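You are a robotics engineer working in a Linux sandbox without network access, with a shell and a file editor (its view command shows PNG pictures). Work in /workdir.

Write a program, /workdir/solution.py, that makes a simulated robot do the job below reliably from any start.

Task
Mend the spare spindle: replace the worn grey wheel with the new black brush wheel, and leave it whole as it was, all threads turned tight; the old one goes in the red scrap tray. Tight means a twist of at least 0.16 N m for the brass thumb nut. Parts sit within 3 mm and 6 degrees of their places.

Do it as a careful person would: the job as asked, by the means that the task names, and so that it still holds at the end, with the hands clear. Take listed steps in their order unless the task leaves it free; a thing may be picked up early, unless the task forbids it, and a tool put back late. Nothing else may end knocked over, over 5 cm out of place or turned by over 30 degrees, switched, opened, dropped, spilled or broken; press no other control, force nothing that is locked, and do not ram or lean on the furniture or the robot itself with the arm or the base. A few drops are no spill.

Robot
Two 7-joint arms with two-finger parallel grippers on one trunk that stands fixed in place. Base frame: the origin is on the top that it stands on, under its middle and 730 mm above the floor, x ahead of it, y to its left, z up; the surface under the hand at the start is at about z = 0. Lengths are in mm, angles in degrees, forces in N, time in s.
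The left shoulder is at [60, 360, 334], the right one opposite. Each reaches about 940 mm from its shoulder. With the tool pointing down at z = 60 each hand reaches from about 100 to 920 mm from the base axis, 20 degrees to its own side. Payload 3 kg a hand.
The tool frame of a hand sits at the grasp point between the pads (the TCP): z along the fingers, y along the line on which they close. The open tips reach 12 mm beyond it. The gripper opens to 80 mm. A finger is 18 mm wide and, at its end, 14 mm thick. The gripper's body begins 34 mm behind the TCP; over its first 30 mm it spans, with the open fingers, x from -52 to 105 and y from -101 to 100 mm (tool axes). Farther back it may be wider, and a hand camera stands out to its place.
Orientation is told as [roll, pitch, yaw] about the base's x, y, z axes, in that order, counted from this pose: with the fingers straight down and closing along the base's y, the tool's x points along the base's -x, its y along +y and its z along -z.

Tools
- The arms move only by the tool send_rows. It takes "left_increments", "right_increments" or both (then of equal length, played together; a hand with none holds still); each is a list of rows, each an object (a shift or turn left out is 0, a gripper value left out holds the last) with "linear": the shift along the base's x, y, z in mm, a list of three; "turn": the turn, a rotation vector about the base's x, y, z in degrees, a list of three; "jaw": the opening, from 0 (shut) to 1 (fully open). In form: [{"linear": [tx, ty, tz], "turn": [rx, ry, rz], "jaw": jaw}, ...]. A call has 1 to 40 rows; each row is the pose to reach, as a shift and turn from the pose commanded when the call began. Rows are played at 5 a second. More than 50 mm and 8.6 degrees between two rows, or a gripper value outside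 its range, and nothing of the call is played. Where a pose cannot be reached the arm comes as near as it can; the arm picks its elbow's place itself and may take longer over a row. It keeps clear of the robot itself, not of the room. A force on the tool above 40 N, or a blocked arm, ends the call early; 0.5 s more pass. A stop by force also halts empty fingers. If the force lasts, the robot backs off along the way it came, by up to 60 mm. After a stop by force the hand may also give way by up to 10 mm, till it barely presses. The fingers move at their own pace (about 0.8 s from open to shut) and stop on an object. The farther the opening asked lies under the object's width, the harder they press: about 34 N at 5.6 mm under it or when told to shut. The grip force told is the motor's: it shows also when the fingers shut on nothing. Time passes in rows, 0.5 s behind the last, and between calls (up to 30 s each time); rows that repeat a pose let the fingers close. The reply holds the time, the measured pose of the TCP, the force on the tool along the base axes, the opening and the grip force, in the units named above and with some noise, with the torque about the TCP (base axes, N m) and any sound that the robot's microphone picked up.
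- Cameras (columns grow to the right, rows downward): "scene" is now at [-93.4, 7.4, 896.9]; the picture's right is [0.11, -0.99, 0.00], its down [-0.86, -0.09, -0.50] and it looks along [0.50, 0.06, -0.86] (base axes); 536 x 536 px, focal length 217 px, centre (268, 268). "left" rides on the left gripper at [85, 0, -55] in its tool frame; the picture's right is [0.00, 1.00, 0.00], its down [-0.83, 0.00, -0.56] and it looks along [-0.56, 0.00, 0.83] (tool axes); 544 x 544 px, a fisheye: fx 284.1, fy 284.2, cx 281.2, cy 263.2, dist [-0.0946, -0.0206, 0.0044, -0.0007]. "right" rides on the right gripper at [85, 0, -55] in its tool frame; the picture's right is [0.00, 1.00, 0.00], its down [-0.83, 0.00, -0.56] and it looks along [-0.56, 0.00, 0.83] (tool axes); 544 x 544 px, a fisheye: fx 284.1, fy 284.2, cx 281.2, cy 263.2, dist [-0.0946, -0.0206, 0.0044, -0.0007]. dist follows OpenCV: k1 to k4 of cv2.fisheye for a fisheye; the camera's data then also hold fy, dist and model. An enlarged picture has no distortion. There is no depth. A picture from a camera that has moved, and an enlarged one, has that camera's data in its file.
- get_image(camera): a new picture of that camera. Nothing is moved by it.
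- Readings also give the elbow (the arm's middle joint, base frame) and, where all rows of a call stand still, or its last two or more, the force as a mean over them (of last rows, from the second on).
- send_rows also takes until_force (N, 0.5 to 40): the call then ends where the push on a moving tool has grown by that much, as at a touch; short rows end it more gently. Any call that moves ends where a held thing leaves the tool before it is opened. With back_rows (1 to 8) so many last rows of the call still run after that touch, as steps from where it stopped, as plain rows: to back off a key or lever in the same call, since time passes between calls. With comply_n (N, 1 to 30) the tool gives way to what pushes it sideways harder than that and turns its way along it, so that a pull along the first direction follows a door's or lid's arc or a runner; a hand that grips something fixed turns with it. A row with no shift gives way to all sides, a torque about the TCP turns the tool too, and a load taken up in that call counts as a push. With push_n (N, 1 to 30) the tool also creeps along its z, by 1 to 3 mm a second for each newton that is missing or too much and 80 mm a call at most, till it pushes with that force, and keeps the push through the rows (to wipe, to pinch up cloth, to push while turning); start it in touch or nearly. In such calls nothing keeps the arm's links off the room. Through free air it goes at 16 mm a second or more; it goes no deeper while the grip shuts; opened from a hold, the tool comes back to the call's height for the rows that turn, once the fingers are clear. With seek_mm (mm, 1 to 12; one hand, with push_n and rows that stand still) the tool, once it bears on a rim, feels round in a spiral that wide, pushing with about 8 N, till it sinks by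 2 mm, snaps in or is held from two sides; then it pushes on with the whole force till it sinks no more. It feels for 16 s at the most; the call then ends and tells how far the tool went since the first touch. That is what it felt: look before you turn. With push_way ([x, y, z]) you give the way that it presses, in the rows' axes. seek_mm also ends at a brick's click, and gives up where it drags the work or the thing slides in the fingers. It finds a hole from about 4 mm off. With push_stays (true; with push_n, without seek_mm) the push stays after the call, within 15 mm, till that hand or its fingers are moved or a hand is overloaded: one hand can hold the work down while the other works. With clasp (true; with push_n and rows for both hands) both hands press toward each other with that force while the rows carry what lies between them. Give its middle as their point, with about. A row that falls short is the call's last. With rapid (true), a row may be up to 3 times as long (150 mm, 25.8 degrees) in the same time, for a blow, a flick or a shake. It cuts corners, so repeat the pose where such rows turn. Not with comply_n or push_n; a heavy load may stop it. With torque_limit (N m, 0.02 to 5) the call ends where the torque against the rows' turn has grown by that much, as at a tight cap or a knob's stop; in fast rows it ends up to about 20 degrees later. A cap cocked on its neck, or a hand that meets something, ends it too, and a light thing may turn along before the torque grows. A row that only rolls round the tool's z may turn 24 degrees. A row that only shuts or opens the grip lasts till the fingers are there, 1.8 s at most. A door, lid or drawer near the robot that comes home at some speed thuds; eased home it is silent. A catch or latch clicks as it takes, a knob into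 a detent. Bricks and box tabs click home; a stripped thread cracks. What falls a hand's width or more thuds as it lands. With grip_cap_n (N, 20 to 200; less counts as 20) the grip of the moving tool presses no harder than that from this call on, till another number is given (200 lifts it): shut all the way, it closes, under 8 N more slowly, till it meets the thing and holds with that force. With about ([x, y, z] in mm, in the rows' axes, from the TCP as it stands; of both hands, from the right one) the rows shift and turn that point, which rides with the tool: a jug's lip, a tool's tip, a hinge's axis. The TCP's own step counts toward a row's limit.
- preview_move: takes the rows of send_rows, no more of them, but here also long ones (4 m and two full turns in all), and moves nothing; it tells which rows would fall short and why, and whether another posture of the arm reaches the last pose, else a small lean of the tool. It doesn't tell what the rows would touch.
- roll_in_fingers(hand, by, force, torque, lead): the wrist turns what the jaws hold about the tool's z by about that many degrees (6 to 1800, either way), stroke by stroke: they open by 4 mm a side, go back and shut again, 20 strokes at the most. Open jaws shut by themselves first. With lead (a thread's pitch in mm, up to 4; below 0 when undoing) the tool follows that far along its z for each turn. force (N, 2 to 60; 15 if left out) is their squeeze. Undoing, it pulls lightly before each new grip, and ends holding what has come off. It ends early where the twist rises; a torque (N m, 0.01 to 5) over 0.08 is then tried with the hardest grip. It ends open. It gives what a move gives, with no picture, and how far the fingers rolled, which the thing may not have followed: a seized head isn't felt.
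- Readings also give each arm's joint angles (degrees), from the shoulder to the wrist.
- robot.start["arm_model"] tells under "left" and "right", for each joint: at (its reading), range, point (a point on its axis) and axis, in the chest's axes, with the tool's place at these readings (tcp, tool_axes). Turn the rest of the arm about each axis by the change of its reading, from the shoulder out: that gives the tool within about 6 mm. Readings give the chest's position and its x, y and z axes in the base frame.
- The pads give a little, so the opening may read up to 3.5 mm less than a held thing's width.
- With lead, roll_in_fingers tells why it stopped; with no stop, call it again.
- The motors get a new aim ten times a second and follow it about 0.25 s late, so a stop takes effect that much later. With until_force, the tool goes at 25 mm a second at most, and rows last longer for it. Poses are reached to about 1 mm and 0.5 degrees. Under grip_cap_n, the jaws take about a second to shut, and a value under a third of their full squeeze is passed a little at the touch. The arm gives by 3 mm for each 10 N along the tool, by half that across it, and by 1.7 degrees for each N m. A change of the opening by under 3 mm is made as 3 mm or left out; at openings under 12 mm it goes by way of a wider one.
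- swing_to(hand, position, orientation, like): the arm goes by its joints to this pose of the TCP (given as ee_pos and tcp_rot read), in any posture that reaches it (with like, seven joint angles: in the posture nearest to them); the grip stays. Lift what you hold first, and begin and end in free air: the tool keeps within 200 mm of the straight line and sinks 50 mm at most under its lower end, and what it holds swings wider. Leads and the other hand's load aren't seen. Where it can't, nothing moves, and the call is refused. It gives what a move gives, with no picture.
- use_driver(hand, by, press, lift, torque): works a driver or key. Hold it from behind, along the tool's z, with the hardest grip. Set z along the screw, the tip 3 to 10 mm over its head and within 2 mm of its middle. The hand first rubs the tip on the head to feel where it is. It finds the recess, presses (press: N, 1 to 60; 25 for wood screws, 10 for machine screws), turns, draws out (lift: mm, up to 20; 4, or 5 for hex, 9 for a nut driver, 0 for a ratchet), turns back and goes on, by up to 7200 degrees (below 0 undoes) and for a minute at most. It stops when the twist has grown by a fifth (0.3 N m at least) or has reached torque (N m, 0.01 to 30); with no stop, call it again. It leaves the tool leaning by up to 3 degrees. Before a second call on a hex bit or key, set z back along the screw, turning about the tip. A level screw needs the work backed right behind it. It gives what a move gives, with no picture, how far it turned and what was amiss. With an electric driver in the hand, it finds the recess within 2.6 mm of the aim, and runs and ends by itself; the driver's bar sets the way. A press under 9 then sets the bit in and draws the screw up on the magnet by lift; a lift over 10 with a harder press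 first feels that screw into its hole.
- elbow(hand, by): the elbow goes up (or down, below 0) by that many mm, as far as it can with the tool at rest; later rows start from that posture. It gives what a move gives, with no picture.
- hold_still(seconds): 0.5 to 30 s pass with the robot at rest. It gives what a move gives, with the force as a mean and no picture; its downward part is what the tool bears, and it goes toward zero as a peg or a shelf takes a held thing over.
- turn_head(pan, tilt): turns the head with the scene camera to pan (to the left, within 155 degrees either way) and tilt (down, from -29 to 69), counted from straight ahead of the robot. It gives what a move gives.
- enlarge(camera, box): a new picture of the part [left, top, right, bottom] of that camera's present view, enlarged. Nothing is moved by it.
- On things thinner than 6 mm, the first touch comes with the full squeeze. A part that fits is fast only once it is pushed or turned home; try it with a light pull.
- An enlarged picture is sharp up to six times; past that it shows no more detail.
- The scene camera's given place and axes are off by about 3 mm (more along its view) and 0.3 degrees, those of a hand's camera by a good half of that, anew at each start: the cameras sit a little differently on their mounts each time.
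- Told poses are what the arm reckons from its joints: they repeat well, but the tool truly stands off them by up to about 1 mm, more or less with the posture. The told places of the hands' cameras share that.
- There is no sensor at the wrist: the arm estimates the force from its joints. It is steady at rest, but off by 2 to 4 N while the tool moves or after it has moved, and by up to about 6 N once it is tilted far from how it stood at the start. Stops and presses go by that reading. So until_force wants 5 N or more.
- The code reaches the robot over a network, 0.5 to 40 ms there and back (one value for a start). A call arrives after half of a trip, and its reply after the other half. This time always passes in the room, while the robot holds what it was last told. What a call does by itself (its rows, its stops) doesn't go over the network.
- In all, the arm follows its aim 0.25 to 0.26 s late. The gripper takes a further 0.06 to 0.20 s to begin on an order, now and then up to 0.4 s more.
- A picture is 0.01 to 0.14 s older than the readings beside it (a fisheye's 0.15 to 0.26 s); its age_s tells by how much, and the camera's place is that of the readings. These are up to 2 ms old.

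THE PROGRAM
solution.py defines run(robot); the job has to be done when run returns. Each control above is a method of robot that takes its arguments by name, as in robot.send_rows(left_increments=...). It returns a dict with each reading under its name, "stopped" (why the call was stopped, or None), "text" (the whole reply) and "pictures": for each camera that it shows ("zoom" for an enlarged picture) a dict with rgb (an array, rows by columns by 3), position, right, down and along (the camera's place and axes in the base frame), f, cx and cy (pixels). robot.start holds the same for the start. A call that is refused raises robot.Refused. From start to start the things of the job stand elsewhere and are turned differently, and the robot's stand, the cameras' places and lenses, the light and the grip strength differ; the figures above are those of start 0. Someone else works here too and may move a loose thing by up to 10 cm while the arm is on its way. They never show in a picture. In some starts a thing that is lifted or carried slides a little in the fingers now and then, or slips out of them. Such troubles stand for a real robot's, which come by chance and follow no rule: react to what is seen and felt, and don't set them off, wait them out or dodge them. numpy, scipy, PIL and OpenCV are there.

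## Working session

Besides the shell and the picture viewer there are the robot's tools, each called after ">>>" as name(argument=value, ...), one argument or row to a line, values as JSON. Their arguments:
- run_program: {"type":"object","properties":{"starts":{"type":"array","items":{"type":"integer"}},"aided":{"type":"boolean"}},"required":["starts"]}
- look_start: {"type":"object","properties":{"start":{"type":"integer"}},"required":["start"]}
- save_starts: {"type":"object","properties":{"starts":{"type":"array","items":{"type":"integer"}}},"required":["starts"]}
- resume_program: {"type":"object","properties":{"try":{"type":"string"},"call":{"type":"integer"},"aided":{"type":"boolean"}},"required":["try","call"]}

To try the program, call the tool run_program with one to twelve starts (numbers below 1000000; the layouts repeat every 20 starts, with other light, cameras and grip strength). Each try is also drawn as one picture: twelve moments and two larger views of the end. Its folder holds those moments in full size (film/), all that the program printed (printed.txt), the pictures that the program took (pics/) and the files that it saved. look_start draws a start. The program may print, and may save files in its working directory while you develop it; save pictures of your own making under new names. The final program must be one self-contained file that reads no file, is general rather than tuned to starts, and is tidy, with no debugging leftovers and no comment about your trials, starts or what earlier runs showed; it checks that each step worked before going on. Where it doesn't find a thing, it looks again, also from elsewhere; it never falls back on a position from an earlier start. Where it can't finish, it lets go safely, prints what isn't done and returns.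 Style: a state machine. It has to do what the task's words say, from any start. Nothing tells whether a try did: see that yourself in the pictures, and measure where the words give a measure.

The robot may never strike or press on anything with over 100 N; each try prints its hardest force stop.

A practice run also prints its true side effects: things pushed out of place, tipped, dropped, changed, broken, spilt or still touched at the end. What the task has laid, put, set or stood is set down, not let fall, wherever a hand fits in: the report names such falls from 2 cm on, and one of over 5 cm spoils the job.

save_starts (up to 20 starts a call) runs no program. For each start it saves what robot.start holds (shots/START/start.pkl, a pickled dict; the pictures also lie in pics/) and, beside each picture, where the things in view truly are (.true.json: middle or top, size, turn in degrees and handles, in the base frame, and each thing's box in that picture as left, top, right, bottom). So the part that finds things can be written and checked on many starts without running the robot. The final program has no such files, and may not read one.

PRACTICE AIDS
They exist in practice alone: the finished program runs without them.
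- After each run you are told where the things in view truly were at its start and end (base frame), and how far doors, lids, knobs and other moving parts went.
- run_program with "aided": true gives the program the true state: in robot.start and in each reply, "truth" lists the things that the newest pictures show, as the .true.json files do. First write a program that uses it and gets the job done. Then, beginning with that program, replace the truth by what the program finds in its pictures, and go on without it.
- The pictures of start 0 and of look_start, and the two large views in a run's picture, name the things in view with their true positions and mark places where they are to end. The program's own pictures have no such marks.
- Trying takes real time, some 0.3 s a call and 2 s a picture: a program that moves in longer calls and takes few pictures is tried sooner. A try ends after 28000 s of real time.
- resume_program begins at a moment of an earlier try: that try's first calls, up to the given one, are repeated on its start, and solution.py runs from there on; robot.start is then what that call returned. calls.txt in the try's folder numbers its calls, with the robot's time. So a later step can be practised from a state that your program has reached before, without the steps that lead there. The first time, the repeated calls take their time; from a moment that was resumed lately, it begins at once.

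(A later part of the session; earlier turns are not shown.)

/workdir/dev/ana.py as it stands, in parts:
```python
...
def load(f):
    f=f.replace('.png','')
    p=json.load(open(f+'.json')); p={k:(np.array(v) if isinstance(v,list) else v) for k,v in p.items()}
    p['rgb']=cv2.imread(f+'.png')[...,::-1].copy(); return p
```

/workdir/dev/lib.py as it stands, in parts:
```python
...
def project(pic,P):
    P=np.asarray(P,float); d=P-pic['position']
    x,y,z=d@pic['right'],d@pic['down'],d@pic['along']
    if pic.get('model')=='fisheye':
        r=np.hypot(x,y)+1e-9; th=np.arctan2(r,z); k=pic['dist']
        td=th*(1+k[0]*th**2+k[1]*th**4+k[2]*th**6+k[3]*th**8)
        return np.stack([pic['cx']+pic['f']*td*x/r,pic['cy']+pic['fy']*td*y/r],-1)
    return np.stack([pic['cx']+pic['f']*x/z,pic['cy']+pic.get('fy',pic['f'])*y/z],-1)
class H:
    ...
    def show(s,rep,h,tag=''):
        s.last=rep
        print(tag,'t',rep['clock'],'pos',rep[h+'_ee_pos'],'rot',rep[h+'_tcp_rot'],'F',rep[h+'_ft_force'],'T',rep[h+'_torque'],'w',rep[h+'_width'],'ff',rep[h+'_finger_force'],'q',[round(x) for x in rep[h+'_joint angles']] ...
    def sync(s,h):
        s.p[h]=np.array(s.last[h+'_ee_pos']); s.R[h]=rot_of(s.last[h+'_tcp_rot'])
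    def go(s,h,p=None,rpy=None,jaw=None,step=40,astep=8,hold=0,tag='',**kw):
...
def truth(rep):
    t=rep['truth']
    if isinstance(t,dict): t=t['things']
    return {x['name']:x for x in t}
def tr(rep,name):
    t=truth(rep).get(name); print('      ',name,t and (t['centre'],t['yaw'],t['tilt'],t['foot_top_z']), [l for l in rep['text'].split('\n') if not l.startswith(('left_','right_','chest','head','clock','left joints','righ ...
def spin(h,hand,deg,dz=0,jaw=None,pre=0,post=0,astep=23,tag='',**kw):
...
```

View /workdir/pics/m.png

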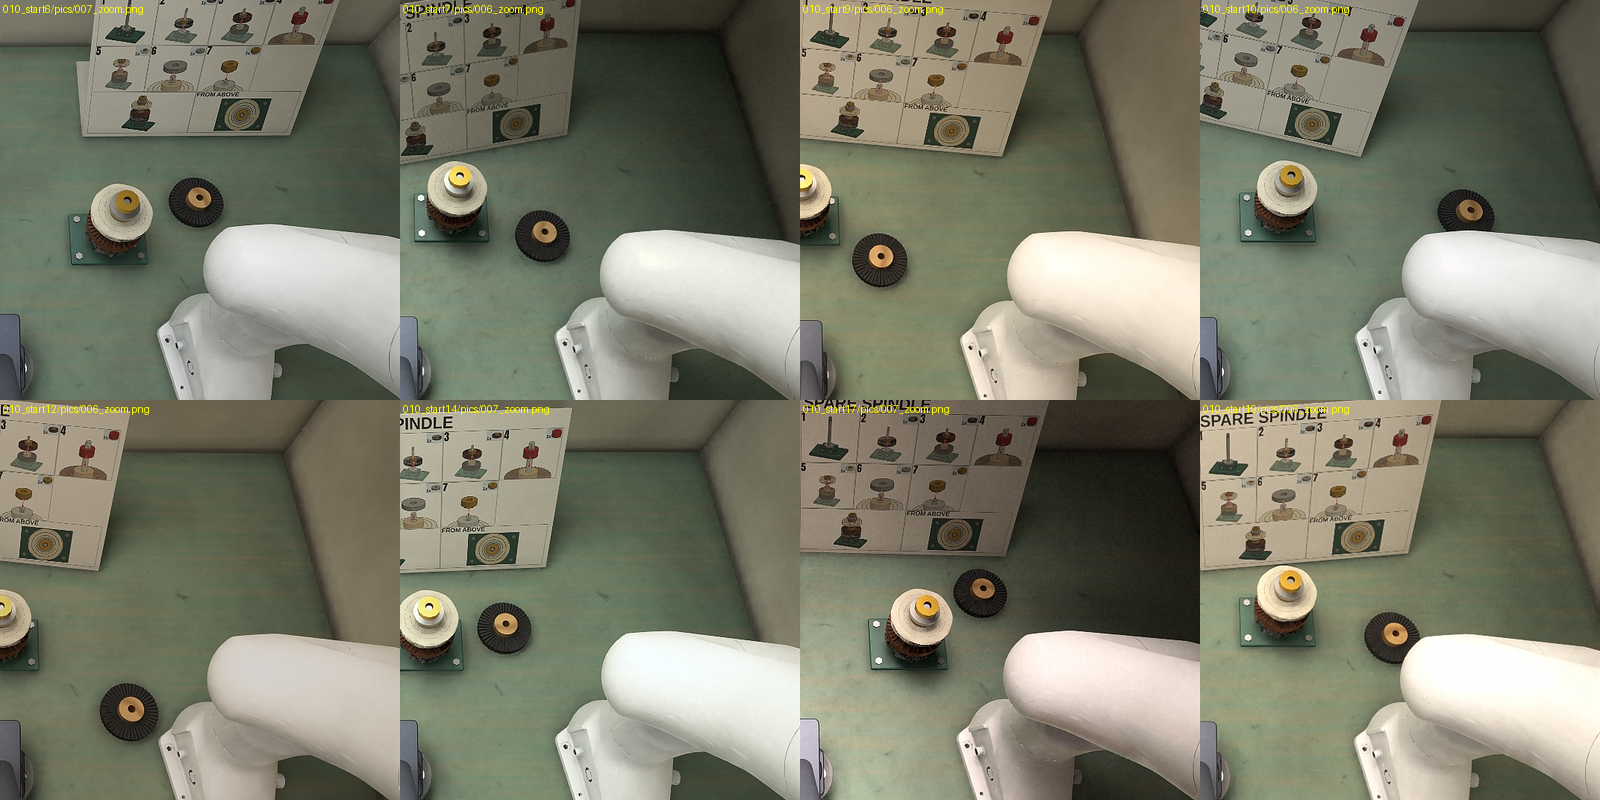

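View /workdir/pics/m2.png

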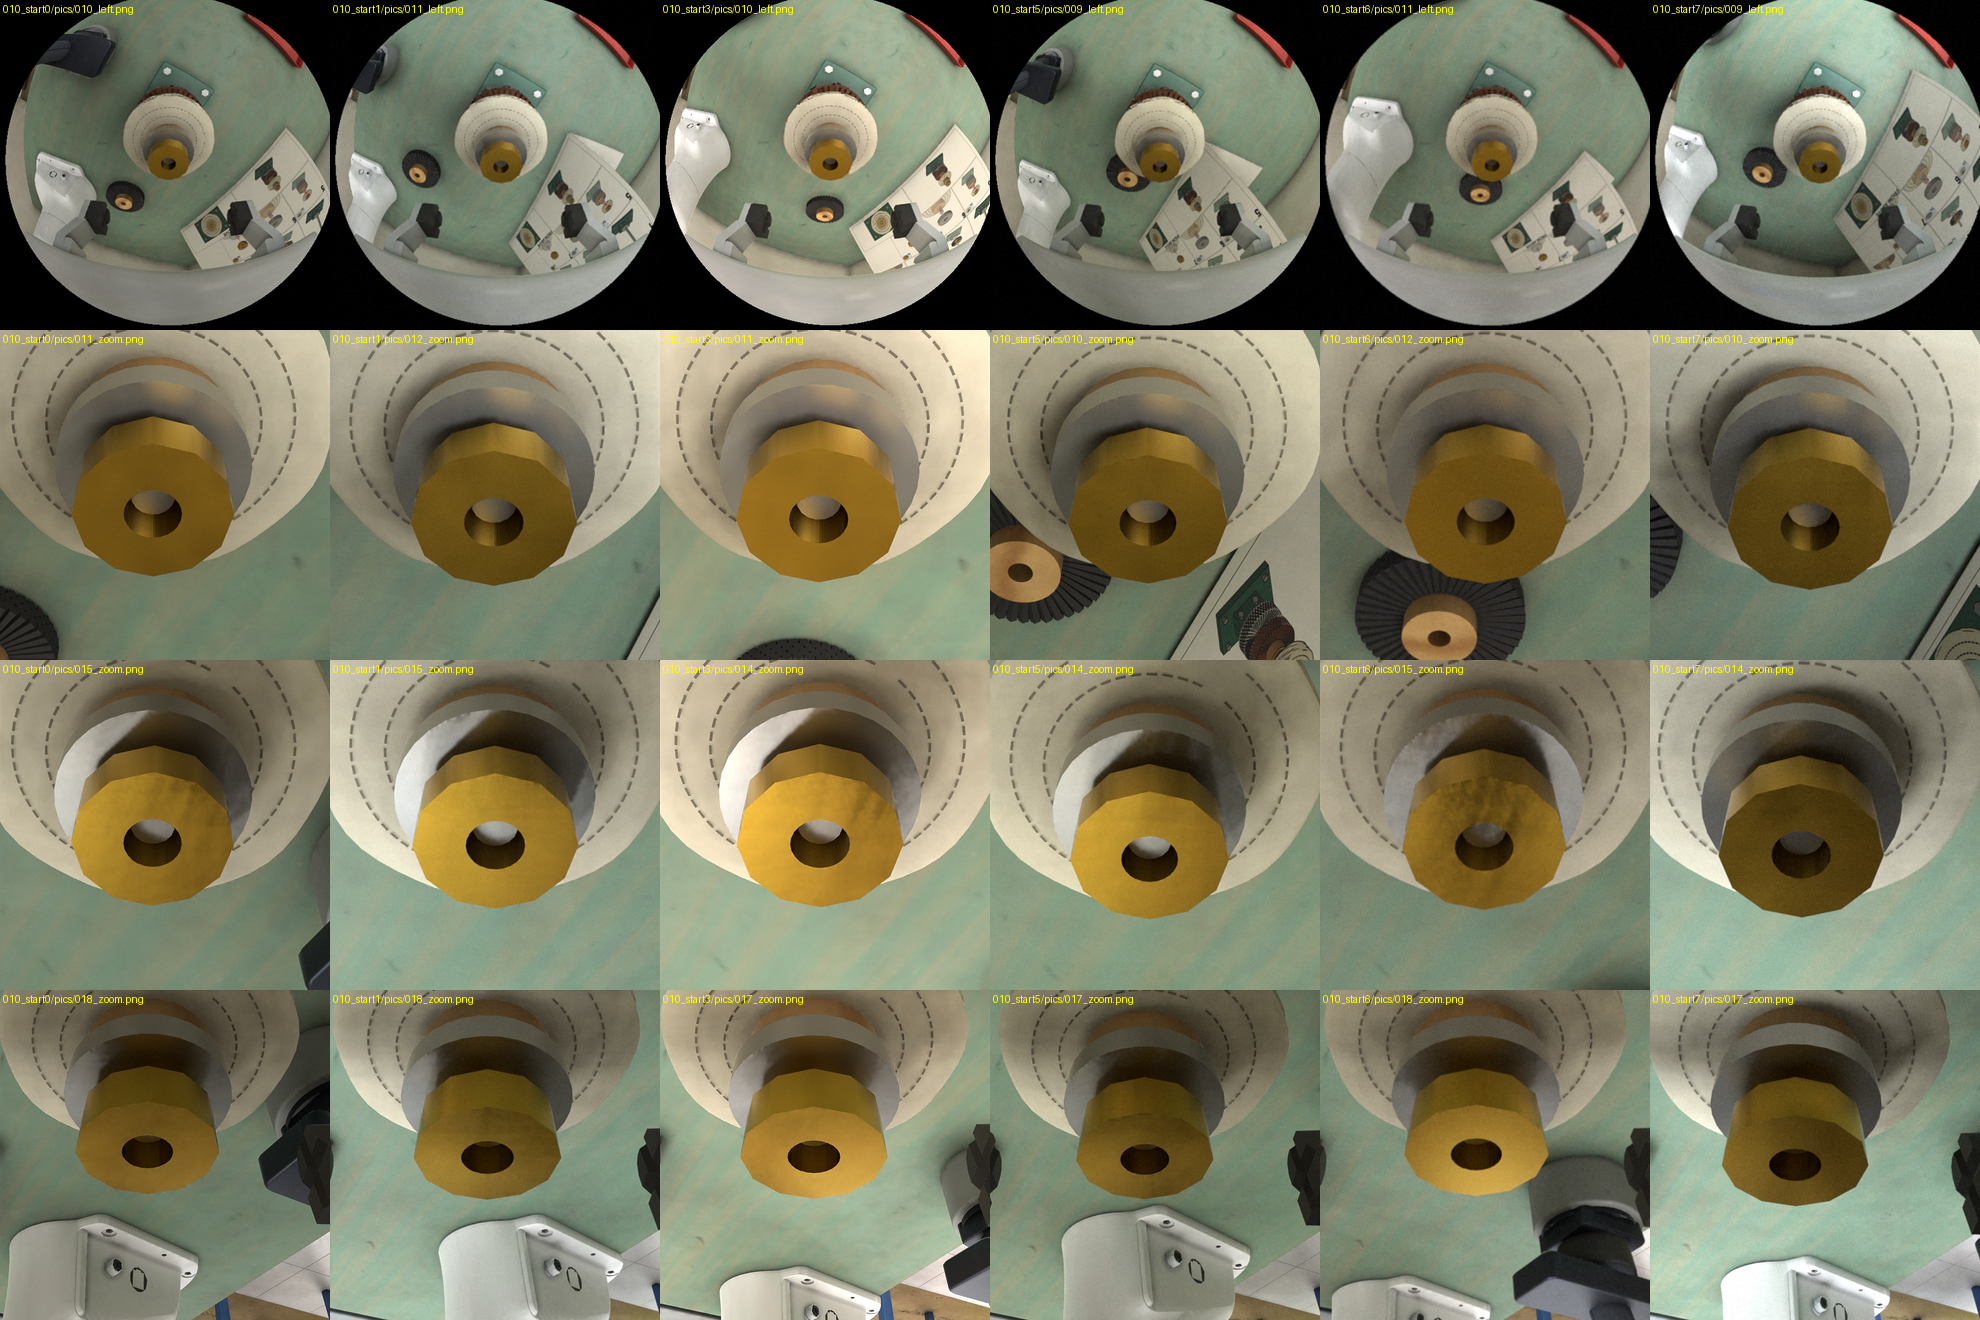

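```bash
cd /workdir && python3 - <<'E'
import pickle,json,glob,numpy as np
st=pickle.load(open('shots/0/start.pkl','rb'))
for h in('left','right'):
    m=st['arm_model'][h]
    for k,v in m.items(): print(h,k,np.round(v,2).tolist())
print([k for k in st.keys()])
for s in range(20):
    f=glob.glob(f'shots/{s}/pics/*scene*.true.json')[0]
    t=json.load(open(f)); t=t['things'] if isinstance(t,dict) else t
    T={x['name']:x for x in t}
    if s==0:
        for n,x in T.items(): print(n,{k:v for k,v in x.items() if k not in('name','box')})
    g=lambda n:(np.round(T[n]['centre']).astype(int).tolist() if n in T else None)
    print(s,'nut',g('brass thumb nut'),'grey',g('worn grey wheel'),'blk',g('black brush wheel'),'tray',g('red scrap tray'),T['red scrap tray']['yaw'],'leaf',g('leaflet'),T['leaflet']['yaw'])
E
```

```text
left at [14.37, 0.19, 5.93, 112.39, -0.03, 67.42, 20.3]
left range [[-164.0, 164.0], [-99.0, 99.0], [-164.0, 164.0], [6.0, 174.0], [-164.0, 164.0], [-33.0, 179.0], [-209.0, 119.0]]
left point [[60.0, 360.0, 0.0], [60.0, 360.0, 0.0], [61.0, 359.7, 316.0], [138.4, 331.1, 315.8], [500.7, 197.1, 244.5], [500.7, 197.1, 244.5], [583.2, 166.6, 137.5]]
left axis [[0.0, 0.0, -1.0], [0.25, 0.97, 0.0], [-0.0, 0.0, -1.0], [0.35, 0.94, -0.0], [-0.87, 0.32, 0.38], [0.35, 0.94, 0.0], [0.0, -0.0, 1.0]]Traceback (most recent call last):
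  File "<stdin>", line 5, in <module>
    return _wrapfunc(a, 'round', decimals=decimals, out=out)
    return _wrapit(obj, method, *args, **kwds)
    result = getattr(arr, method)(*args, **kwds)
numpy._core._exceptions._UFuncOutputCastingError: Cannot cast ufunc 'multiply' output from dtype('float64') to dtype('bool') with casting rule 'same_kind'
```

```bash
cd /workdir && python3 - <<'E'
import pickle,json,glob,numpy as np
st=pickle.load(open('shots/0/start.pkl','rb'))
for h in('left','right'):
    m=st['arm_model'][h]
    for k,v in m.items():
        if h=='right' or k not in('at','range','point','axis'): print(h,k,v)
print([k for k in st.keys()])
for s in range(20):
    f=glob.glob(f'shots/{s}/pics/*scene*.true.json')[0]
    t=json.load(open(f)); t=t['things'] if isinstance(t,dict) else t
    T={x['name']:x for x in t}
    if s==0:
        for n,x in T.items(): print(n,{k:v for k,v in x.items() if k not in('name','box')})
    g=lambda n:(np.round(T[n]['centre']).astype(int).tolist() if n in T else None)
    print(s,'nut',g('brass thumb nut'),'grey',g('worn grey wheel'),'blk',g('black brush wheel'),'tray',g('red scrap tray'),T['red scrap tray']['yaw'],'leaf',g('leaflet'),T['leaflet']['yaw'])
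E
```

```text
left slides [False, False, False, False, False, False, False]
left tcp [583.2, 166.6, 37.5]
left tool_axes [[-1.0, 0.0002, 0.0], [0.0002, 1.0, 0.0001], [0.0, 0.0001, -1.0]]
right at [6.51, -21.13, 10.34, 135.52, 4.08, 65.37, 14.48]
right range [[-164.0, 164.0], [-99.0, 99.0], [-164.0, 164.0], [6.0, 174.0], [-164.0, 164.0], [-33.0, 179.0], [-209.0, 119.0]]
right point [[60.0, -360.0, 0.0], [60.0, -360.0, 0.0], [-53.2, -372.9, 294.8], [20.4, -349.6, 324.0], [390.1, -248.2, 238.7], [390.1, -248.2, 238.7], [475.3, -226.2, 131.6]]
right axis [[0.0, 0.0, 1.0], [-0.1134, 0.9935, 0.0], [-0.3581, -0.0409, 0.9328], [-0.2779, 0.9584, -0.0647], [0.8801, 0.227, -0.4171], [-0.2498, 0.9683, 0.0], [-0.0004, -0.0001, -1.0]]
right slides [False, False, False, False, False, False, False]
right tcp [475.2, -226.2, 31.6]
right tool_axes [[-1.0, 0.0002, 0.0004], [0.0002, 1.0, -0.0001], [-0.0004, -0.0001, -1.0]]
['stopped', 'text', 'clock', 'left_ee_pos', 'left_tcp_rot', 'left_ft_force', 'left_torque', 'left_width', 'left_finger_force', 'left_joint angles', 'left_elbow', 'right_ee_pos', 'right_tcp_rot', 'right_ft_force', 'right_torque', 'right_width', 'right_finger_force', 'right_joint angles', 'right_elbow', 'chest position', 'chest axes', 'head pan, tilt', 'pictures', 'arm_model']
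black brush wheel {'centre': [199.0, -290.0, 15.0], 'size': [98.0, 98.0, 30.0], 'yaw': -84.0, 'tilt': 0, 'foot_top_z': [0.0, 30.0]}
brown brush wheel {'centre': [185.0, -45.0, 85.0], 'size': [98.0, 98.0, 30.0], 'yaw': -90.0, 'tilt': 0, 'foot_top_z': [70.0, 100.0]}
calico mop {'centre': [185.0, -45.0, 131.0], 'size': [98.0, 98.0, 30.0], 'yaw': -90.0, 'tilt': 0, 'foot_top_z': [116.0, 146.0]}
clamp flange {'centre': [185.0, -45.0, 151.0], 'size': [48.0, 48.0, 9.0], 'yaw': -90.0, 'tilt': 0, 'foot_top_z': [146.0, 155.0]}
brass thumb nut {'centre': [185.0, -45.0, 164.0], 'size': [36.0, 36.0, 17.0], 'yaw': -90.0, 'tilt': 0, 'foot_top_z': [156.0, 173.0]}
worn grey wheel {'centre': [185.0, -45.0, 55.0], 'size': [98.0, 98.0, 30.0], 'yaw': -90.0, 'tilt': 0, 'foot_top_z': [40.0, 70.0]}
spindle scrap {'top': [275.0, 285.0, 4.0], 'size': [154.0, 154.0], 'yaw': -90.0}
leaflet {'centre': [507.0, -148.0, 133.0], 'size': [420.0, 193.0, 265.0], 'yaw': -93.0, 'tilt': 0, 'foot_top_z': [0.0, 265.0]}Traceback (most recent call last):
  File "<stdin>", line 15, in <module>
KeyError: 'red scrap tray'
```

```bash
cd /workdir && cat > dev/tru.py <<'E'
import pickle,json,glob,numpy as np
def layout(s):
    T={}
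    for f in sorted(glob.glob(f'/workdir/shots/{s%20}/pics/*.true.json')):
        t=json.load(open(f)); t=t['things'] if isinstance(t,dict) else t
        T.update({x['name']:x for x in t})
    return T
E
python3 - <<'E'
import sys; sys.path.insert(0,'/workdir/dev')
from tru import *
for s in range(20):
    T=layout(s)
    g=lambda n,k='centre':(np.round(T[n][k]).astype(int).tolist() if n in T else None)
    print(s,'nut',g('brass thumb nut'),'grey',g('worn grey wheel'),'blk',g('black brush wheel'),'tray',g('spindle scrap','top'),T['spindle scrap']['yaw'],'leaf',g('leaflet'),T['leaflet']['yaw'], 'red scrap tray' in T)
print(T.keys())
E
python3 - <<'E'
import sys,glob; sys.path.insert(0,'/workdir/dev')
from tru import *; from ana import *
ims=[]
for s,i in((0,0),(5,0),(0,3),(7,3)):
    f=sorted(glob.glob(f'/workdir/runs/010_start{s}/pics/*.png'))[3:][i]; p=load(f); L=layout(s)['leaflet']
    a=np.radians(L['yaw']); u=np.array([np.cos(a),np.sin(a),0]); v=np.array([-np.sin(a),np.cos(a),0]); c=np.array(L['centre'])*[1,1,0]
    im=cv2.resize(p['rgb'][...,::-1],None,fx=2,fy=2,interpolation=cv2.INTER_CUBIC)
    def ln(A,B,col):
        uv=project(p,np.linspace(A,B,30))*2; cv2.polylines(im,[uv.astype(np.int32)],False,col,1)
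    for sg in(-1,1):
        ln(c+sg*210*u-96.5*v,c+sg*210*u+96.5*v,(0,0,255))
        for d,col in((96.5,(255,0,0)),(37,(0,255,255))): ln(c+sg*210*u-96.5*v,c+sg*210*u+d*v+[0,0,265],col)
    ln(c-210*u-96.5*v,c+210*u-96.5*v,(0,0,255))
    ims.append(im[200:600,300:900] if i==0 else im[450:850,480:1080])
cv2.imwrite('/workdir/pics/m.png',np.vstack([np.hstack(ims[:2]),np.hstack(ims[2:])]))
E
```

```text
0 nut [185, -45, 164] grey [185, -45, 55] blk [199, -290, 15] tray [275, 285, 4] -90.0 leaf [507, -148, 133] -93.0 False
1 nut [285, 5, 164] grey [285, 5, 55] blk [191, -198, 15] tray [375, 335, 4] -90.0 leaf [567, -142, 133] -74.0 True
2 nut [235, -45, 164] grey [235, -45, 55] blk [266, -331, 15] tray [325, 285, 4] -90.0 leaf [554, -1, 133] -98.0 False
3 nut [285, -145, 164] grey [285, -145, 55] blk [403, -383, 15] tray [375, 185, 4] -90.0 leaf [619, -228, 133] -93.0 True
4 nut [285, -95, 164] grey [285, -95, 55] blk [297, -279, 15] tray [375, 235, 4] -90.0 leaf [612, -218, 133] -89.0 False
5 nut [235, 5, 164] grey [235, 5, 55] blk [246, -148, 15] tray [325, 335, 4] -90.0 leaf [462, -204, 133] -82.0 True
6 nut [235, -195, 164] grey [235, -195, 55] blk [307, -368, 15] tray [325, 135, 4] -90.0 leaf [553, -374, 133] -90.0 False
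7 nut [285, -95, 164] grey [285, -95, 55] blk [246, -263, 15] tray [375, 235, 4] -90.0 leaf [521, -114, 133] -78.0 True
8 nut [235, -45, 164] grey [235, -45, 55] blk [275, -321, 15] tray [325, 285, 4] -90.0 leaf [562, -111, 133] -91.0 False
9 nut [285, 5, 164] grey [285, 5, 55] blk [205, -136, 15] tray [375, 335, 4] -90.0 leaf [542, -195, 133] -96.0 True
10 nut [285, -145, 164] grey [285, -145, 55] blk [289, -499, 15] tray [375, 185, 4] -90.0 leaf [563, -142, 133] -105.0 False
11 nut [285, -95, 164] grey [285, -95, 55] blk [278, -286, 15] tray [375, 235, 4] -90.0 leaf [577, -120, 133] -83.0 False
12 nut [235, 5, 164] grey [235, 5, 55] blk [111, -218, 15] tray [325, 335, 4] -90.0 leaf [510, 12, 133] -96.0 False
13 nut [285, -95, 164] grey [285, -95, 55] blk [266, -272, 15] tray [375, 235, 4] -90.0 leaf [606, -195, 133] -85.0 True
14 nut [235, -45, 164] grey [235, -45, 55] blk [267, -194, 15] tray [325, 285, 4] -90.0 leaf [486, -74, 133] -88.0 False
15 nut [235, -45, 164] grey [235, -45, 55] blk [272, -266, 15] tray [325, 285, 4] -90.0 leaf [513, -53, 133] -92.0 False
16 nut [185, -45, 164] grey [185, -45, 55] blk [234, -224, 15] tray [275, 285, 4] -90.0 leaf [475, -213, 133] -85.0 False
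17 nut [235, -195, 164] grey [235, -195, 55] blk [337, -343, 15] tray [325, 135, 4] -90.0 leaf [523, -200, 133] -92.0 False
18 nut [235, -45, 164] grey [235, -45, 55] blk [280, -274, 15] tray [325, 285, 4] -90.0 leaf [502, -202, 133] -93.0 False
19 nut [285, -145, 164] grey [285, -145, 55] blk [252, -357, 15] tray [375, 185, 4] -90.0 leaf [512, -200, 133] -84.0 True
dict_keys(['black brush wheel', 'brown brush wheel', 'calico mop', 'clamp flange', 'brass thumb nut', 'worn grey wheel', 'spindle scrap', 'leaflet', 'red scrap tray'])
```

View /workdir/pics/m.png

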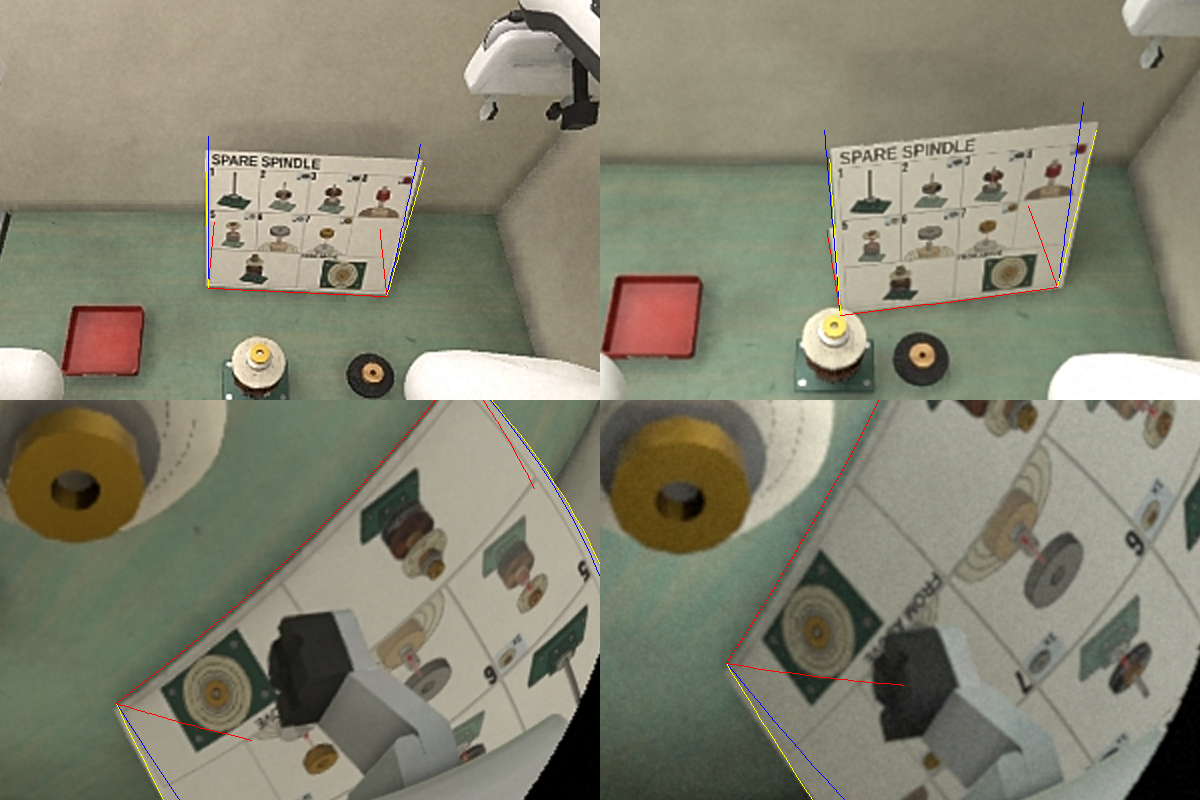

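```bash
cd /workdir && cat > dev/e8.py <<'E'
import os
LOG=open('log.txt','w')
import builtins
_p=builtins.print
def print(*a): _p(*a,file=LOG,flush=True)
def extra(rep): return [l for l in rep['text'].split('\n') if not l.startswith(('left_','right_','chest','head','clock','left joints','right joints'))]
def run(robot):
    h=H(robot); T=truth(robot.start); L='left'
    for hand,y in(('right',-400),):
        r=robot.swing_to(hand=hand,position=[430,y,470],orientation=[0,0,0],like=[0,-25,0,125,0,80,0]); h.show(r,hand,'rest'); h.sync(hand)
    sp=np.array(T['brass thumb nut']['centre']); sp[2]=0
    off={(185,-45):0,(285,5):1.0,(235,-45):2.0,(285,-145):3.0}[(int(sp[0]),int(sp[1]))]
    h.go(L,sp+[0,0,330],[0,0,-60]); h.go(L,sp+[0,0,200]); spin(h,L,-180)
    # small corrections
    for d in ([.3,0,0],[.3,0,0],[.3,0,0],[-.3,0,0],[-.3,0,0],[-.3,0,0],[0,.5,0],[0,.5,0],[0,-.5,0],[0,-.5,0],[0,0,0],[0,0,0]):
        h.go(L,h.p[L]+d,tag='small %s'%(h.p[L]+d))
    h.go(L,sp+[0,0,170],jaw=.62,step=10)
    z=170
    for k in range(12):
        spin(h,L,270,dz=1.125,jaw=0,pre=4,tag='undo%d'%k); z+=1.125
        if k>=7:
            p0=h.p[L].copy(); r=h.go(L,p0+[0,0,4],step=1,until_force=6,tag='pull')
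            if not r['stopped']: break
            h.p[L]=np.array([p0[0],p0[1],r['left_ee_pos'][2]]); h.go(L,p0)
        spin(h,L,-270,jaw=.62,pre=2,tag='back')
    h.go(L,sp+[0,0,200]); r=robot.get_image(camera=L); tr(r,'brass thumb nut')
    h.go(L,sp+[off,0,190]); p0=h.p[L].copy()
    r=h.go(L,sp+[off,0,176],step=1,until_force=5,tag='touch'); print(extra(r)); r=robot.get_image(camera=L); tr(r,'brass thumb nut')
    h.p[L][:2]=p0[:2]
    r=spin(h,L,-270,push_n=5,astep=12,tag='start'); print(extra(r)); h.sync(L); r=robot.get_image(camera=L); tr(r,'brass thumb nut')
    p0=h.p[L].copy(); r=h.go(L,p0+[0,0,4],step=1,until_force=6,tag='pull'); print(extra(r))
    if not r['stopped']: _p('not engaged'); return
    h.go(L,p0)
    for k in range(12):
        spin(h,L,270,jaw=.62,pre=2,tag='back')
        spin(h,L,.01,jaw=0,pre=3,tag='shut')
        r=spin(h,L,-270,dz=-1.125,torque_limit=0.25,tag='do%d'%k); print(extra(r))
        r2=robot.get_image(camera=L); tr(r2,'brass thumb nut')
        if r['stopped']: break
    r=robot.hold_still(seconds=1); h.show(r,L,'still')
    r=robot.roll_in_fingers(hand=L,by=90,torque=0.25,lead=1.5); h.show(r,L,'roll'); print(extra(r)); h.sync(L)
    r2=robot.get_image(camera=L); tr(r2,'brass thumb nut')
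    h.go(L,jaw=1,hold=3); h.go(L,sp+[0,0,330])
E
cat dev/lib.py dev/e8.py > solution.py
```

```text
(no output)
```

>>> run_program(
  starts=[0,1,2,3],
  aided=true,
)

```text
start 0: the program ran to its end; ended at 155 s after 71 calls; force stops 0; side effects: none; picture: runs/011_start0/film.png
truly, at the start (base frame, mm): black brush wheel middle [199.0, -290.0, 15.0], turned -84.0 degrees; brown brush wheel middle [185.0, -45.0, 85.0], turned -90.0 degrees; calico mop middle [185.0, -45.0, 131.0], turned -90.0 degrees; clamp flange middle [185.0, -45.0, 151.0], turned -90.0 degrees; brass thumb nut middle [185.0, -45.0, 164.0], turned -90.0 degrees; worn grey wheel middle [185.0, -45.0, 55.0], turned -90.0 degrees; spindle scrap top [275.0, 285.0, 4.0], turned -90.0 degrees; leaflet middle [507.0, -148.0, 133.0], turned -93.0 degrees
truly, at the end (base frame, mm): black brush wheel middle [199.0, -290.0, 15.0], turned -84.0 degrees; brown brush wheel middle [185.0, -45.0, 85.0], turned -90.0 degrees; calico mop middle [185.0, -45.0, 131.0], turned -90.0 degrees; clamp flange middle [185.0, -45.0, 151.0], turned -90.0 degrees; brass thumb nut middle [185.0, -45.0, 165.0], turned -80.0 degrees; worn grey wheel middle [185.0, -45.0, 55.0], turned -90.0 degrees; spindle scrap top [275.0, 285.0, 4.0], turned -90.0 degrees; leaflet middle [507.0, -148.0, 133.0], turned -93.0 degrees

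start 1: the program ran to its end; ended at 165 s after 75 calls; force stops 0; side effects: none; picture: runs/011_start1/film.png
truly, at the start (base frame, mm): black brush wheel middle [191.0, -198.0, 15.0], turned -28.0 degrees; brown brush wheel middle [285.0, 5.0, 85.0], turned -90.0 degrees; calico mop middle [285.0, 5.0, 131.0], turned -90.0 degrees; clamp flange middle [285.0, 5.0, 151.0], turned -90.0 degrees; brass thumb nut middle [285.0, 5.0, 164.0], turned -90.0 degrees; worn grey wheel middle [285.0, 5.0, 55.0], turned -90.0 degrees; spindle scrap top [375.0, 335.0, 4.0], turned -90.0 degrees; leaflet middle [567.0, -142.0, 133.0], turned -74.0 degrees; red scrap tray middle [375.0, 335.0, 15.0], turned -90.0 degrees
truly, at the end (base frame, mm): black brush wheel middle [191.0, -198.0, 15.0], turned -28.0 degrees; brown brush wheel middle [285.0, 5.0, 85.0], turned -90.0 degrees; calico mop middle [285.0, 5.0, 131.0], turned -90.0 degrees; clamp flange middle [285.0, 5.0, 151.0], turned -90.0 degrees; brass thumb nut middle [285.0, 5.0, 164.0], turned 79.0 degrees; worn grey wheel middle [285.0, 5.0, 55.0], turned -90.0 degrees; spindle scrap top [375.0, 335.0, 4.0], turned -90.0 degrees; leaflet middle [567.0, -142.0, 133.0], turned -74.0 degrees

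start 2: the program ran to its end; ended at 168 s after 75 calls; force stops 0; side effects: none; picture: runs/011_start2/film.png
truly, at the start (base frame, mm): black brush wheel middle [266.0, -331.0, 15.0], turned -44.0 degrees; brown brush wheel middle [235.0, -45.0, 85.0], turned -90.0 degrees; calico mop middle [235.0, -45.0, 131.0], turned -90.0 degrees; clamp flange middle [235.0, -45.0, 151.0], turned -90.0 degrees; brass thumb nut middle [235.0, -45.0, 164.0], turned -90.0 degrees; worn grey wheel middle [235.0, -45.0, 55.0], turned -90.0 degrees; spindle scrap top [325.0, 285.0, 4.0], turned -90.0 degrees; leaflet middle [554.0, -1.0, 133.0], turned -98.0 degrees
truly, at the end (base frame, mm): black brush wheel middle [266.0, -331.0, 15.0], turned -44.0 degrees; brown brush wheel middle [235.0, -45.0, 85.0], turned -90.0 degrees; calico mop middle [235.0, -45.0, 131.0], turned -90.0 degrees; clamp flange middle [235.0, -45.0, 151.0], turned -90.0 degrees; brass thumb nut middle [235.0, -45.0, 164.0], turned 71.0 degrees; worn grey wheel middle [235.0, -45.0, 55.0], turned -90.0 degrees; spindle scrap top [325.0, 285.0, 4.0], turned -90.0 degrees; leaflet middle [554.0, -1.0, 133.0], turned -98.0 degrees

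start 3: the program ran to its end; ended at 162 s after 75 calls; force stops 0; side effects: none; picture: runs/011_start3/film.png
truly, at the start (base frame, mm): black brush wheel middle [403.0, -383.0, 15.0], turned 179.0 degrees; brown brush wheel middle [285.0, -145.0, 85.0], turned -90.0 degrees; calico mop middle [285.0, -145.0, 131.0], turned -90.0 degrees; clamp flange middle [285.0, -145.0, 151.0], turned -90.0 degrees; brass thumb nut middle [285.0, -145.0, 164.0], turned -90.0 degrees; worn grey wheel middle [285.0, -145.0, 55.0], turned -90.0 degrees; spindle scrap top [375.0, 185.0, 4.0], turned -90.0 degrees; red scrap tray middle [375.0, 185.0, 15.0], turned -90.0 degrees; leaflet middle [619.0, -228.0, 133.0], turned -93.0 degrees
truly, at the end (base frame, mm): black brush wheel middle [403.0, -383.0, 15.0], turned 179.0 degrees; brown brush wheel middle [285.0, -145.0, 85.0], turned -90.0 degrees; calico mop middle [285.0, -145.0, 131.0], turned -90.0 degrees; clamp flange middle [285.0, -145.0, 151.0], turned -90.0 degrees; brass thumb nut middle [285.0, -145.0, 165.0], turned -79.0 degrees; worn grey wheel middle [285.0, -145.0, 55.0], turned -90.0 degrees; spindle scrap top [375.0, 185.0, 4.0], turned -90.0 degrees; leaflet middle [619.0, -228.0, 133.0], turned -93.0 degrees
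```

```bash
cd /workdir && ls runs/011_start0; f(){ sed -e 's/np.float64//g' -e 's/ q \[[^]]*\]//' -e 's/ ff [0-9.-]*//' -e 's/stop None//' -e 's/stopped: None//' $1; }; f runs/011_start0/log.txt | grep -v '^back\|^shut' | cut -c1-330 | awk 'NR>4' | grep -v "^\[\(''\|'stopped: [a-z]*'\)\?\]$"
```

```text
calls.txt
film
film.png
log.txt
pics
printed.txt
solution.py
small [185.3 -45.  200. ] t 8.6 pos [185.0, -45.2, 200.1] rot [0.2, -0.1, 120.0] F [-0.1, -0.8, -1.0] T [0.32, 0.01, -0.08] w 79.9 
small [185.6 -45.  200. ] t 9.3 pos [185.0, -45.3, 200.1] rot [0.2, -0.1, 120.0] F [0.0, -0.8, -1.0] T [0.32, 0.01, -0.11] w 79.9 
small [185.9 -45.  200. ] t 10.0 pos [186.2, -45.1, 200.2] rot [0.2, -0.1, 120.0] F [-1.2, -1.6, -1.1] T [0.43, -0.22, 0.04] w 79.9 
small [185.6 -45.  200. ] t 10.8 pos [186.1, -45.1, 200.2] rot [0.2, -0.1, 120.0] F [-1.4, -1.3, -1.0] T [0.38, -0.23, 0.03] w 79.9 
small [185.3 -45.  200. ] t 11.5 pos [185.1, -45.3, 200.1] rot [0.2, -0.1, 120.0] F [-0.6, -0.4, 0.9] T [0.27, -0.19, 0.01] w 79.9 
small [185. -45. 200.] t 12.2 pos [185.2, -45.3, 200.1] rot [0.2, -0.1, 120.0] F [-0.5, -0.3, 0.8] T [0.26, -0.19, 0.03] w 79.9 
small [185.  -44.5 200. ] t 12.9 pos [185.1, -44.1, 200.2] rot [0.2, 0.0, 120.0] F [-0.4, 0.1, 0.5] T [0.17, -0.14, 0.03] w 79.9 
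small [185. -44. 200.] t 13.7 pos [185.1, -44.4, 200.1] rot [0.2, -0.1, 120.0] F [-0.3, 0.1, 0.6] T [0.16, -0.13, 0.04] w 79.9 
small [185.  -44.5 200. ] t 14.4 pos [185.1, -44.4, 200.1] rot [0.2, -0.1, 120.0] F [-0.2, 0.1, 0.6] T [0.16, -0.13, 0.05] w 79.9 
small [185. -45. 200.] t 15.1 pos [185.1, -44.4, 200.1] rot [0.2, -0.1, 120.0] F [-0.3, 0.0, 0.6] T [0.17, -0.11, 0.04] w 79.9 
small [185. -45. 200.] t 15.9 pos [185.1, -44.4, 200.1] rot [0.2, -0.1, 120.0] F [-0.4, 0.1, 0.7] T [0.16, -0.14, 0.03] w 79.9 
small [185. -45. 200.] t 16.6 pos [185.1, -44.4, 200.1] rot [0.2, -0.1, 120.0] F [-0.3, 0.1, 0.6] T [0.17, -0.13, 0.03] w 79.9 
 t 18.2 pos [185.2, -45.4, 170.4] rot [0.2, -0.1, 120.0] F [0.9, -0.4, 0.9] T [0.21, 0.0, -0.16] w 50.0 
undo0 t 22.4 pos [184.4, -45.3, 171.9] rot [0.2, -0.1, 30.3] F [-3.7, 0.7, 4.4] T [0.0, -0.17, -0.07] w 35.6 
undo1 t 30.6 pos [184.6, -45.1, 172.3] rot [0.1, 0.1, 30.0] F [0.7, -0.9, -0.4] T [0.23, 0.03, -0.05] w 35.6 
undo2 t 38.1 pos [185.1, -45.0, 173.5] rot [0.1, 0.0, 29.9] F [0.3, 0.4, 0.5] T [0.24, -0.08, -0.06] w 35.6 
undo3 t 45.6 pos [184.4, -45.1, 174.7] rot [0.2, 0.1, 30.2] F [-2.9, 0.4, -0.4] T [0.22, -0.21, 0.08] w 35.6 
undo4 t 53.0 pos [184.5, -45.2, 176.2] rot [0.2, 0.1, 30.2] F [-2.2, 0.0, -1.2] T [0.09, 0.07, -0.01] w 35.6 
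undo5 t 60.6 pos [184.5, -45.1, 176.5] rot [0.1, 0.1, 30.2] F [-3.1, -0.7, 0.0] T [0.19, -0.4, 0.02] w 35.6 
undo6 t 68.5 pos [184.3, -45.1, 177.8] rot [0.1, -0.1, 30.1] F [-0.8, 0.0, 1.0] T [0.09, -0.12, 0.07] w 35.6 
undo7 t 76.0 pos [184.6, -45.1, 178.2] rot [0.1, -0.2, 30.0] F [-0.9, 0.8, 0.3] T [0.01, -0.04, -0.08] w 35.6 
pull t 77.3 pos [184.6, -44.9, 182.4] rot [0.0, -0.2, 29.8] F [-0.1, 0.5, -0.4] T [0.07, -0.18, -0.02] w 35.6 
 t 78.1 pos [185.2, -45.7, 199.9] rot [0.1, -0.2, 29.8] F [-0.3, 0.2, -1.2] T [0.23, -0.08, -0.08] w 35.6 
       brass thumb nut ([186.0, -45.0, 196.0], -88.0, 0, [187.0, 205.0]) ['taken']
 t 78.8 pos [185.0, -44.5, 190.1] rot [0.1, -0.2, 29.8] F [0.1, 0.4, -0.7] T [0.15, -0.04, 0.01] w 35.6 
touch t 82.1 pos [184.7, -45.3, 177.9] rot [0.1, -0.2, 29.8] F [-0.9, 2.0, 0.6] T [0.14, -0.07, -0.11] w 35.6 stop stopped in row 14 (left hand): the force on the tool changed by as muc
["stopped in row 14 (left hand): the force on the tool changed by as much as was asked; the commanded pose now lies on the row's line, as far along as the tool got"]
       brass thumb nut ([185.0, -45.0, 174.0], -88.0, 0, [165.0, 182.0]) ['taken']
start t 87.2 pos [185.3, -45.5, 176.6] rot [0.1, -0.2, 119.6] F [0.2, 1.0, 4.3] T [0.13, -0.11, -0.02] w 35.6 
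       brass thumb nut ([185.0, -45.0, 173.0], 2.0, 0, [164.0, 181.0]) ['taken']
pull t 88.8 pos [185.3, -45.5, 176.6] rot [0.1, -0.2, 119.8] F [1.1, -0.4, 0.3] T [0.14, -0.12, -0.08] w 35.6 stop stopped in row 4 (left hand): the force on the tool changed by as much
["stopped in row 4 (left hand): the force on the tool changed by as much as was asked; the commanded pose now lies on the row's line, as far along as the tool got"]
 t 89.6 pos [185.3, -45.5, 176.6] rot [0.1, -0.2, 119.8] F [1.2, -0.4, 0.7] T [0.1, -0.08, -0.07] w 35.6 
do0 t 98.0 pos [184.6, -44.6, 175.7] rot [0.1, 0.0, 119.7] F [-1.6, 3.4, 1.8] T [0.2, -0.2, 0.03] w 35.6 
       brass thumb nut ([185.0, -45.0, 171.0], 91.0, 0, [163.0, 180.0]) ['taken']
do1 t 106.8 pos [184.5, -44.4, 174.3] rot [0.1, 0.0, 119.9] F [-0.4, 3.2, 2.2] T [0.2, -0.07, -0.1] w 35.6 
       brass thumb nut ([185.0, -45.0, 170.0], -179.0, 0, [161.0, 178.0]) ['taken']
do2 t 116.9 pos [184.6, -44.9, 173.2] rot [0.0, -0.1, 119.8] F [-0.3, 1.2, -0.1] T [0.02, -0.24, -0.03] w 35.6 
       brass thumb nut ([185.0, -45.0, 169.0], -90.0, 0, [160.0, 177.0]) ['taken']
do3 t 127.7 pos [184.6, -44.7, 172.1] rot [0.1, -0.1, 119.9] F [0.7, 1.8, 0.2] T [0.1, -0.13, 0.0] w 35.6 
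       brass thumb nut ([185.0, -45.0, 167.0], 0.0, 0, [159.0, 176.0]) ['taken']
do4 t 135.9 pos [184.7, -44.8, 171.0] rot [-0.1, -0.1, 120.0] F [0.0, 0.0, 0.7] T [0.01, -0.28, -0.08] w 35.6 
       brass thumb nut ([185.0, -45.0, 166.0], 90.0, 0, [157.0, 174.0]) ['taken']
do5 t 143.1 pos [185.0, -45.2, 170.6] rot [-0.1, 0.1, -49.5] F [0.4, 0.8, 0.2] T [0.07, -0.16, 0.01] w 35.6 stop stopped in row 4 (left hand): the torque grew by the amount asked; the
['stopped in row 4 (left hand): the torque grew by the amount asked; the commanded pose is now the measured one']
       brass thumb nut ([185.0, -45.0, 166.0], 10.0, 0, [157.0, 174.0]) ['taken']
still t 144.6 pos [185.0, -45.2, 170.6] rot [-0.1, 0.1, -49.5] F [0.5, 0.6, 0.1] T [0.09, -0.17, 0.01] w 35.6 
roll t 151.8 pos [184.5, -45.1, 170.1] rot [-0.1, 0.1, -139.5] F [0.4, -0.9, 1.2] T [0.27, -0.07, -0.09] w 54.7 
['fingers rolled: 90.0', 'strokes: 2']
       brass thumb nut ([185.0, -45.0, 165.0], -80.0, 0, [157.0, 174.0]) ['taken']
 t 153.5 pos [184.5, -45.1, 170.1] rot [-0.1, 0.1, -139.5] F [0.4, -1.0, 1.3] T [0.28, -0.06, -0.1] w 79.6 
 t 154.9 pos [184.8, -45.2, 331.1] rot [0.1, 0.1, -139.5] F [-1.0, -0.5, -0.9] T [0.12, -0.22, -0.23] w 79.6 
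```

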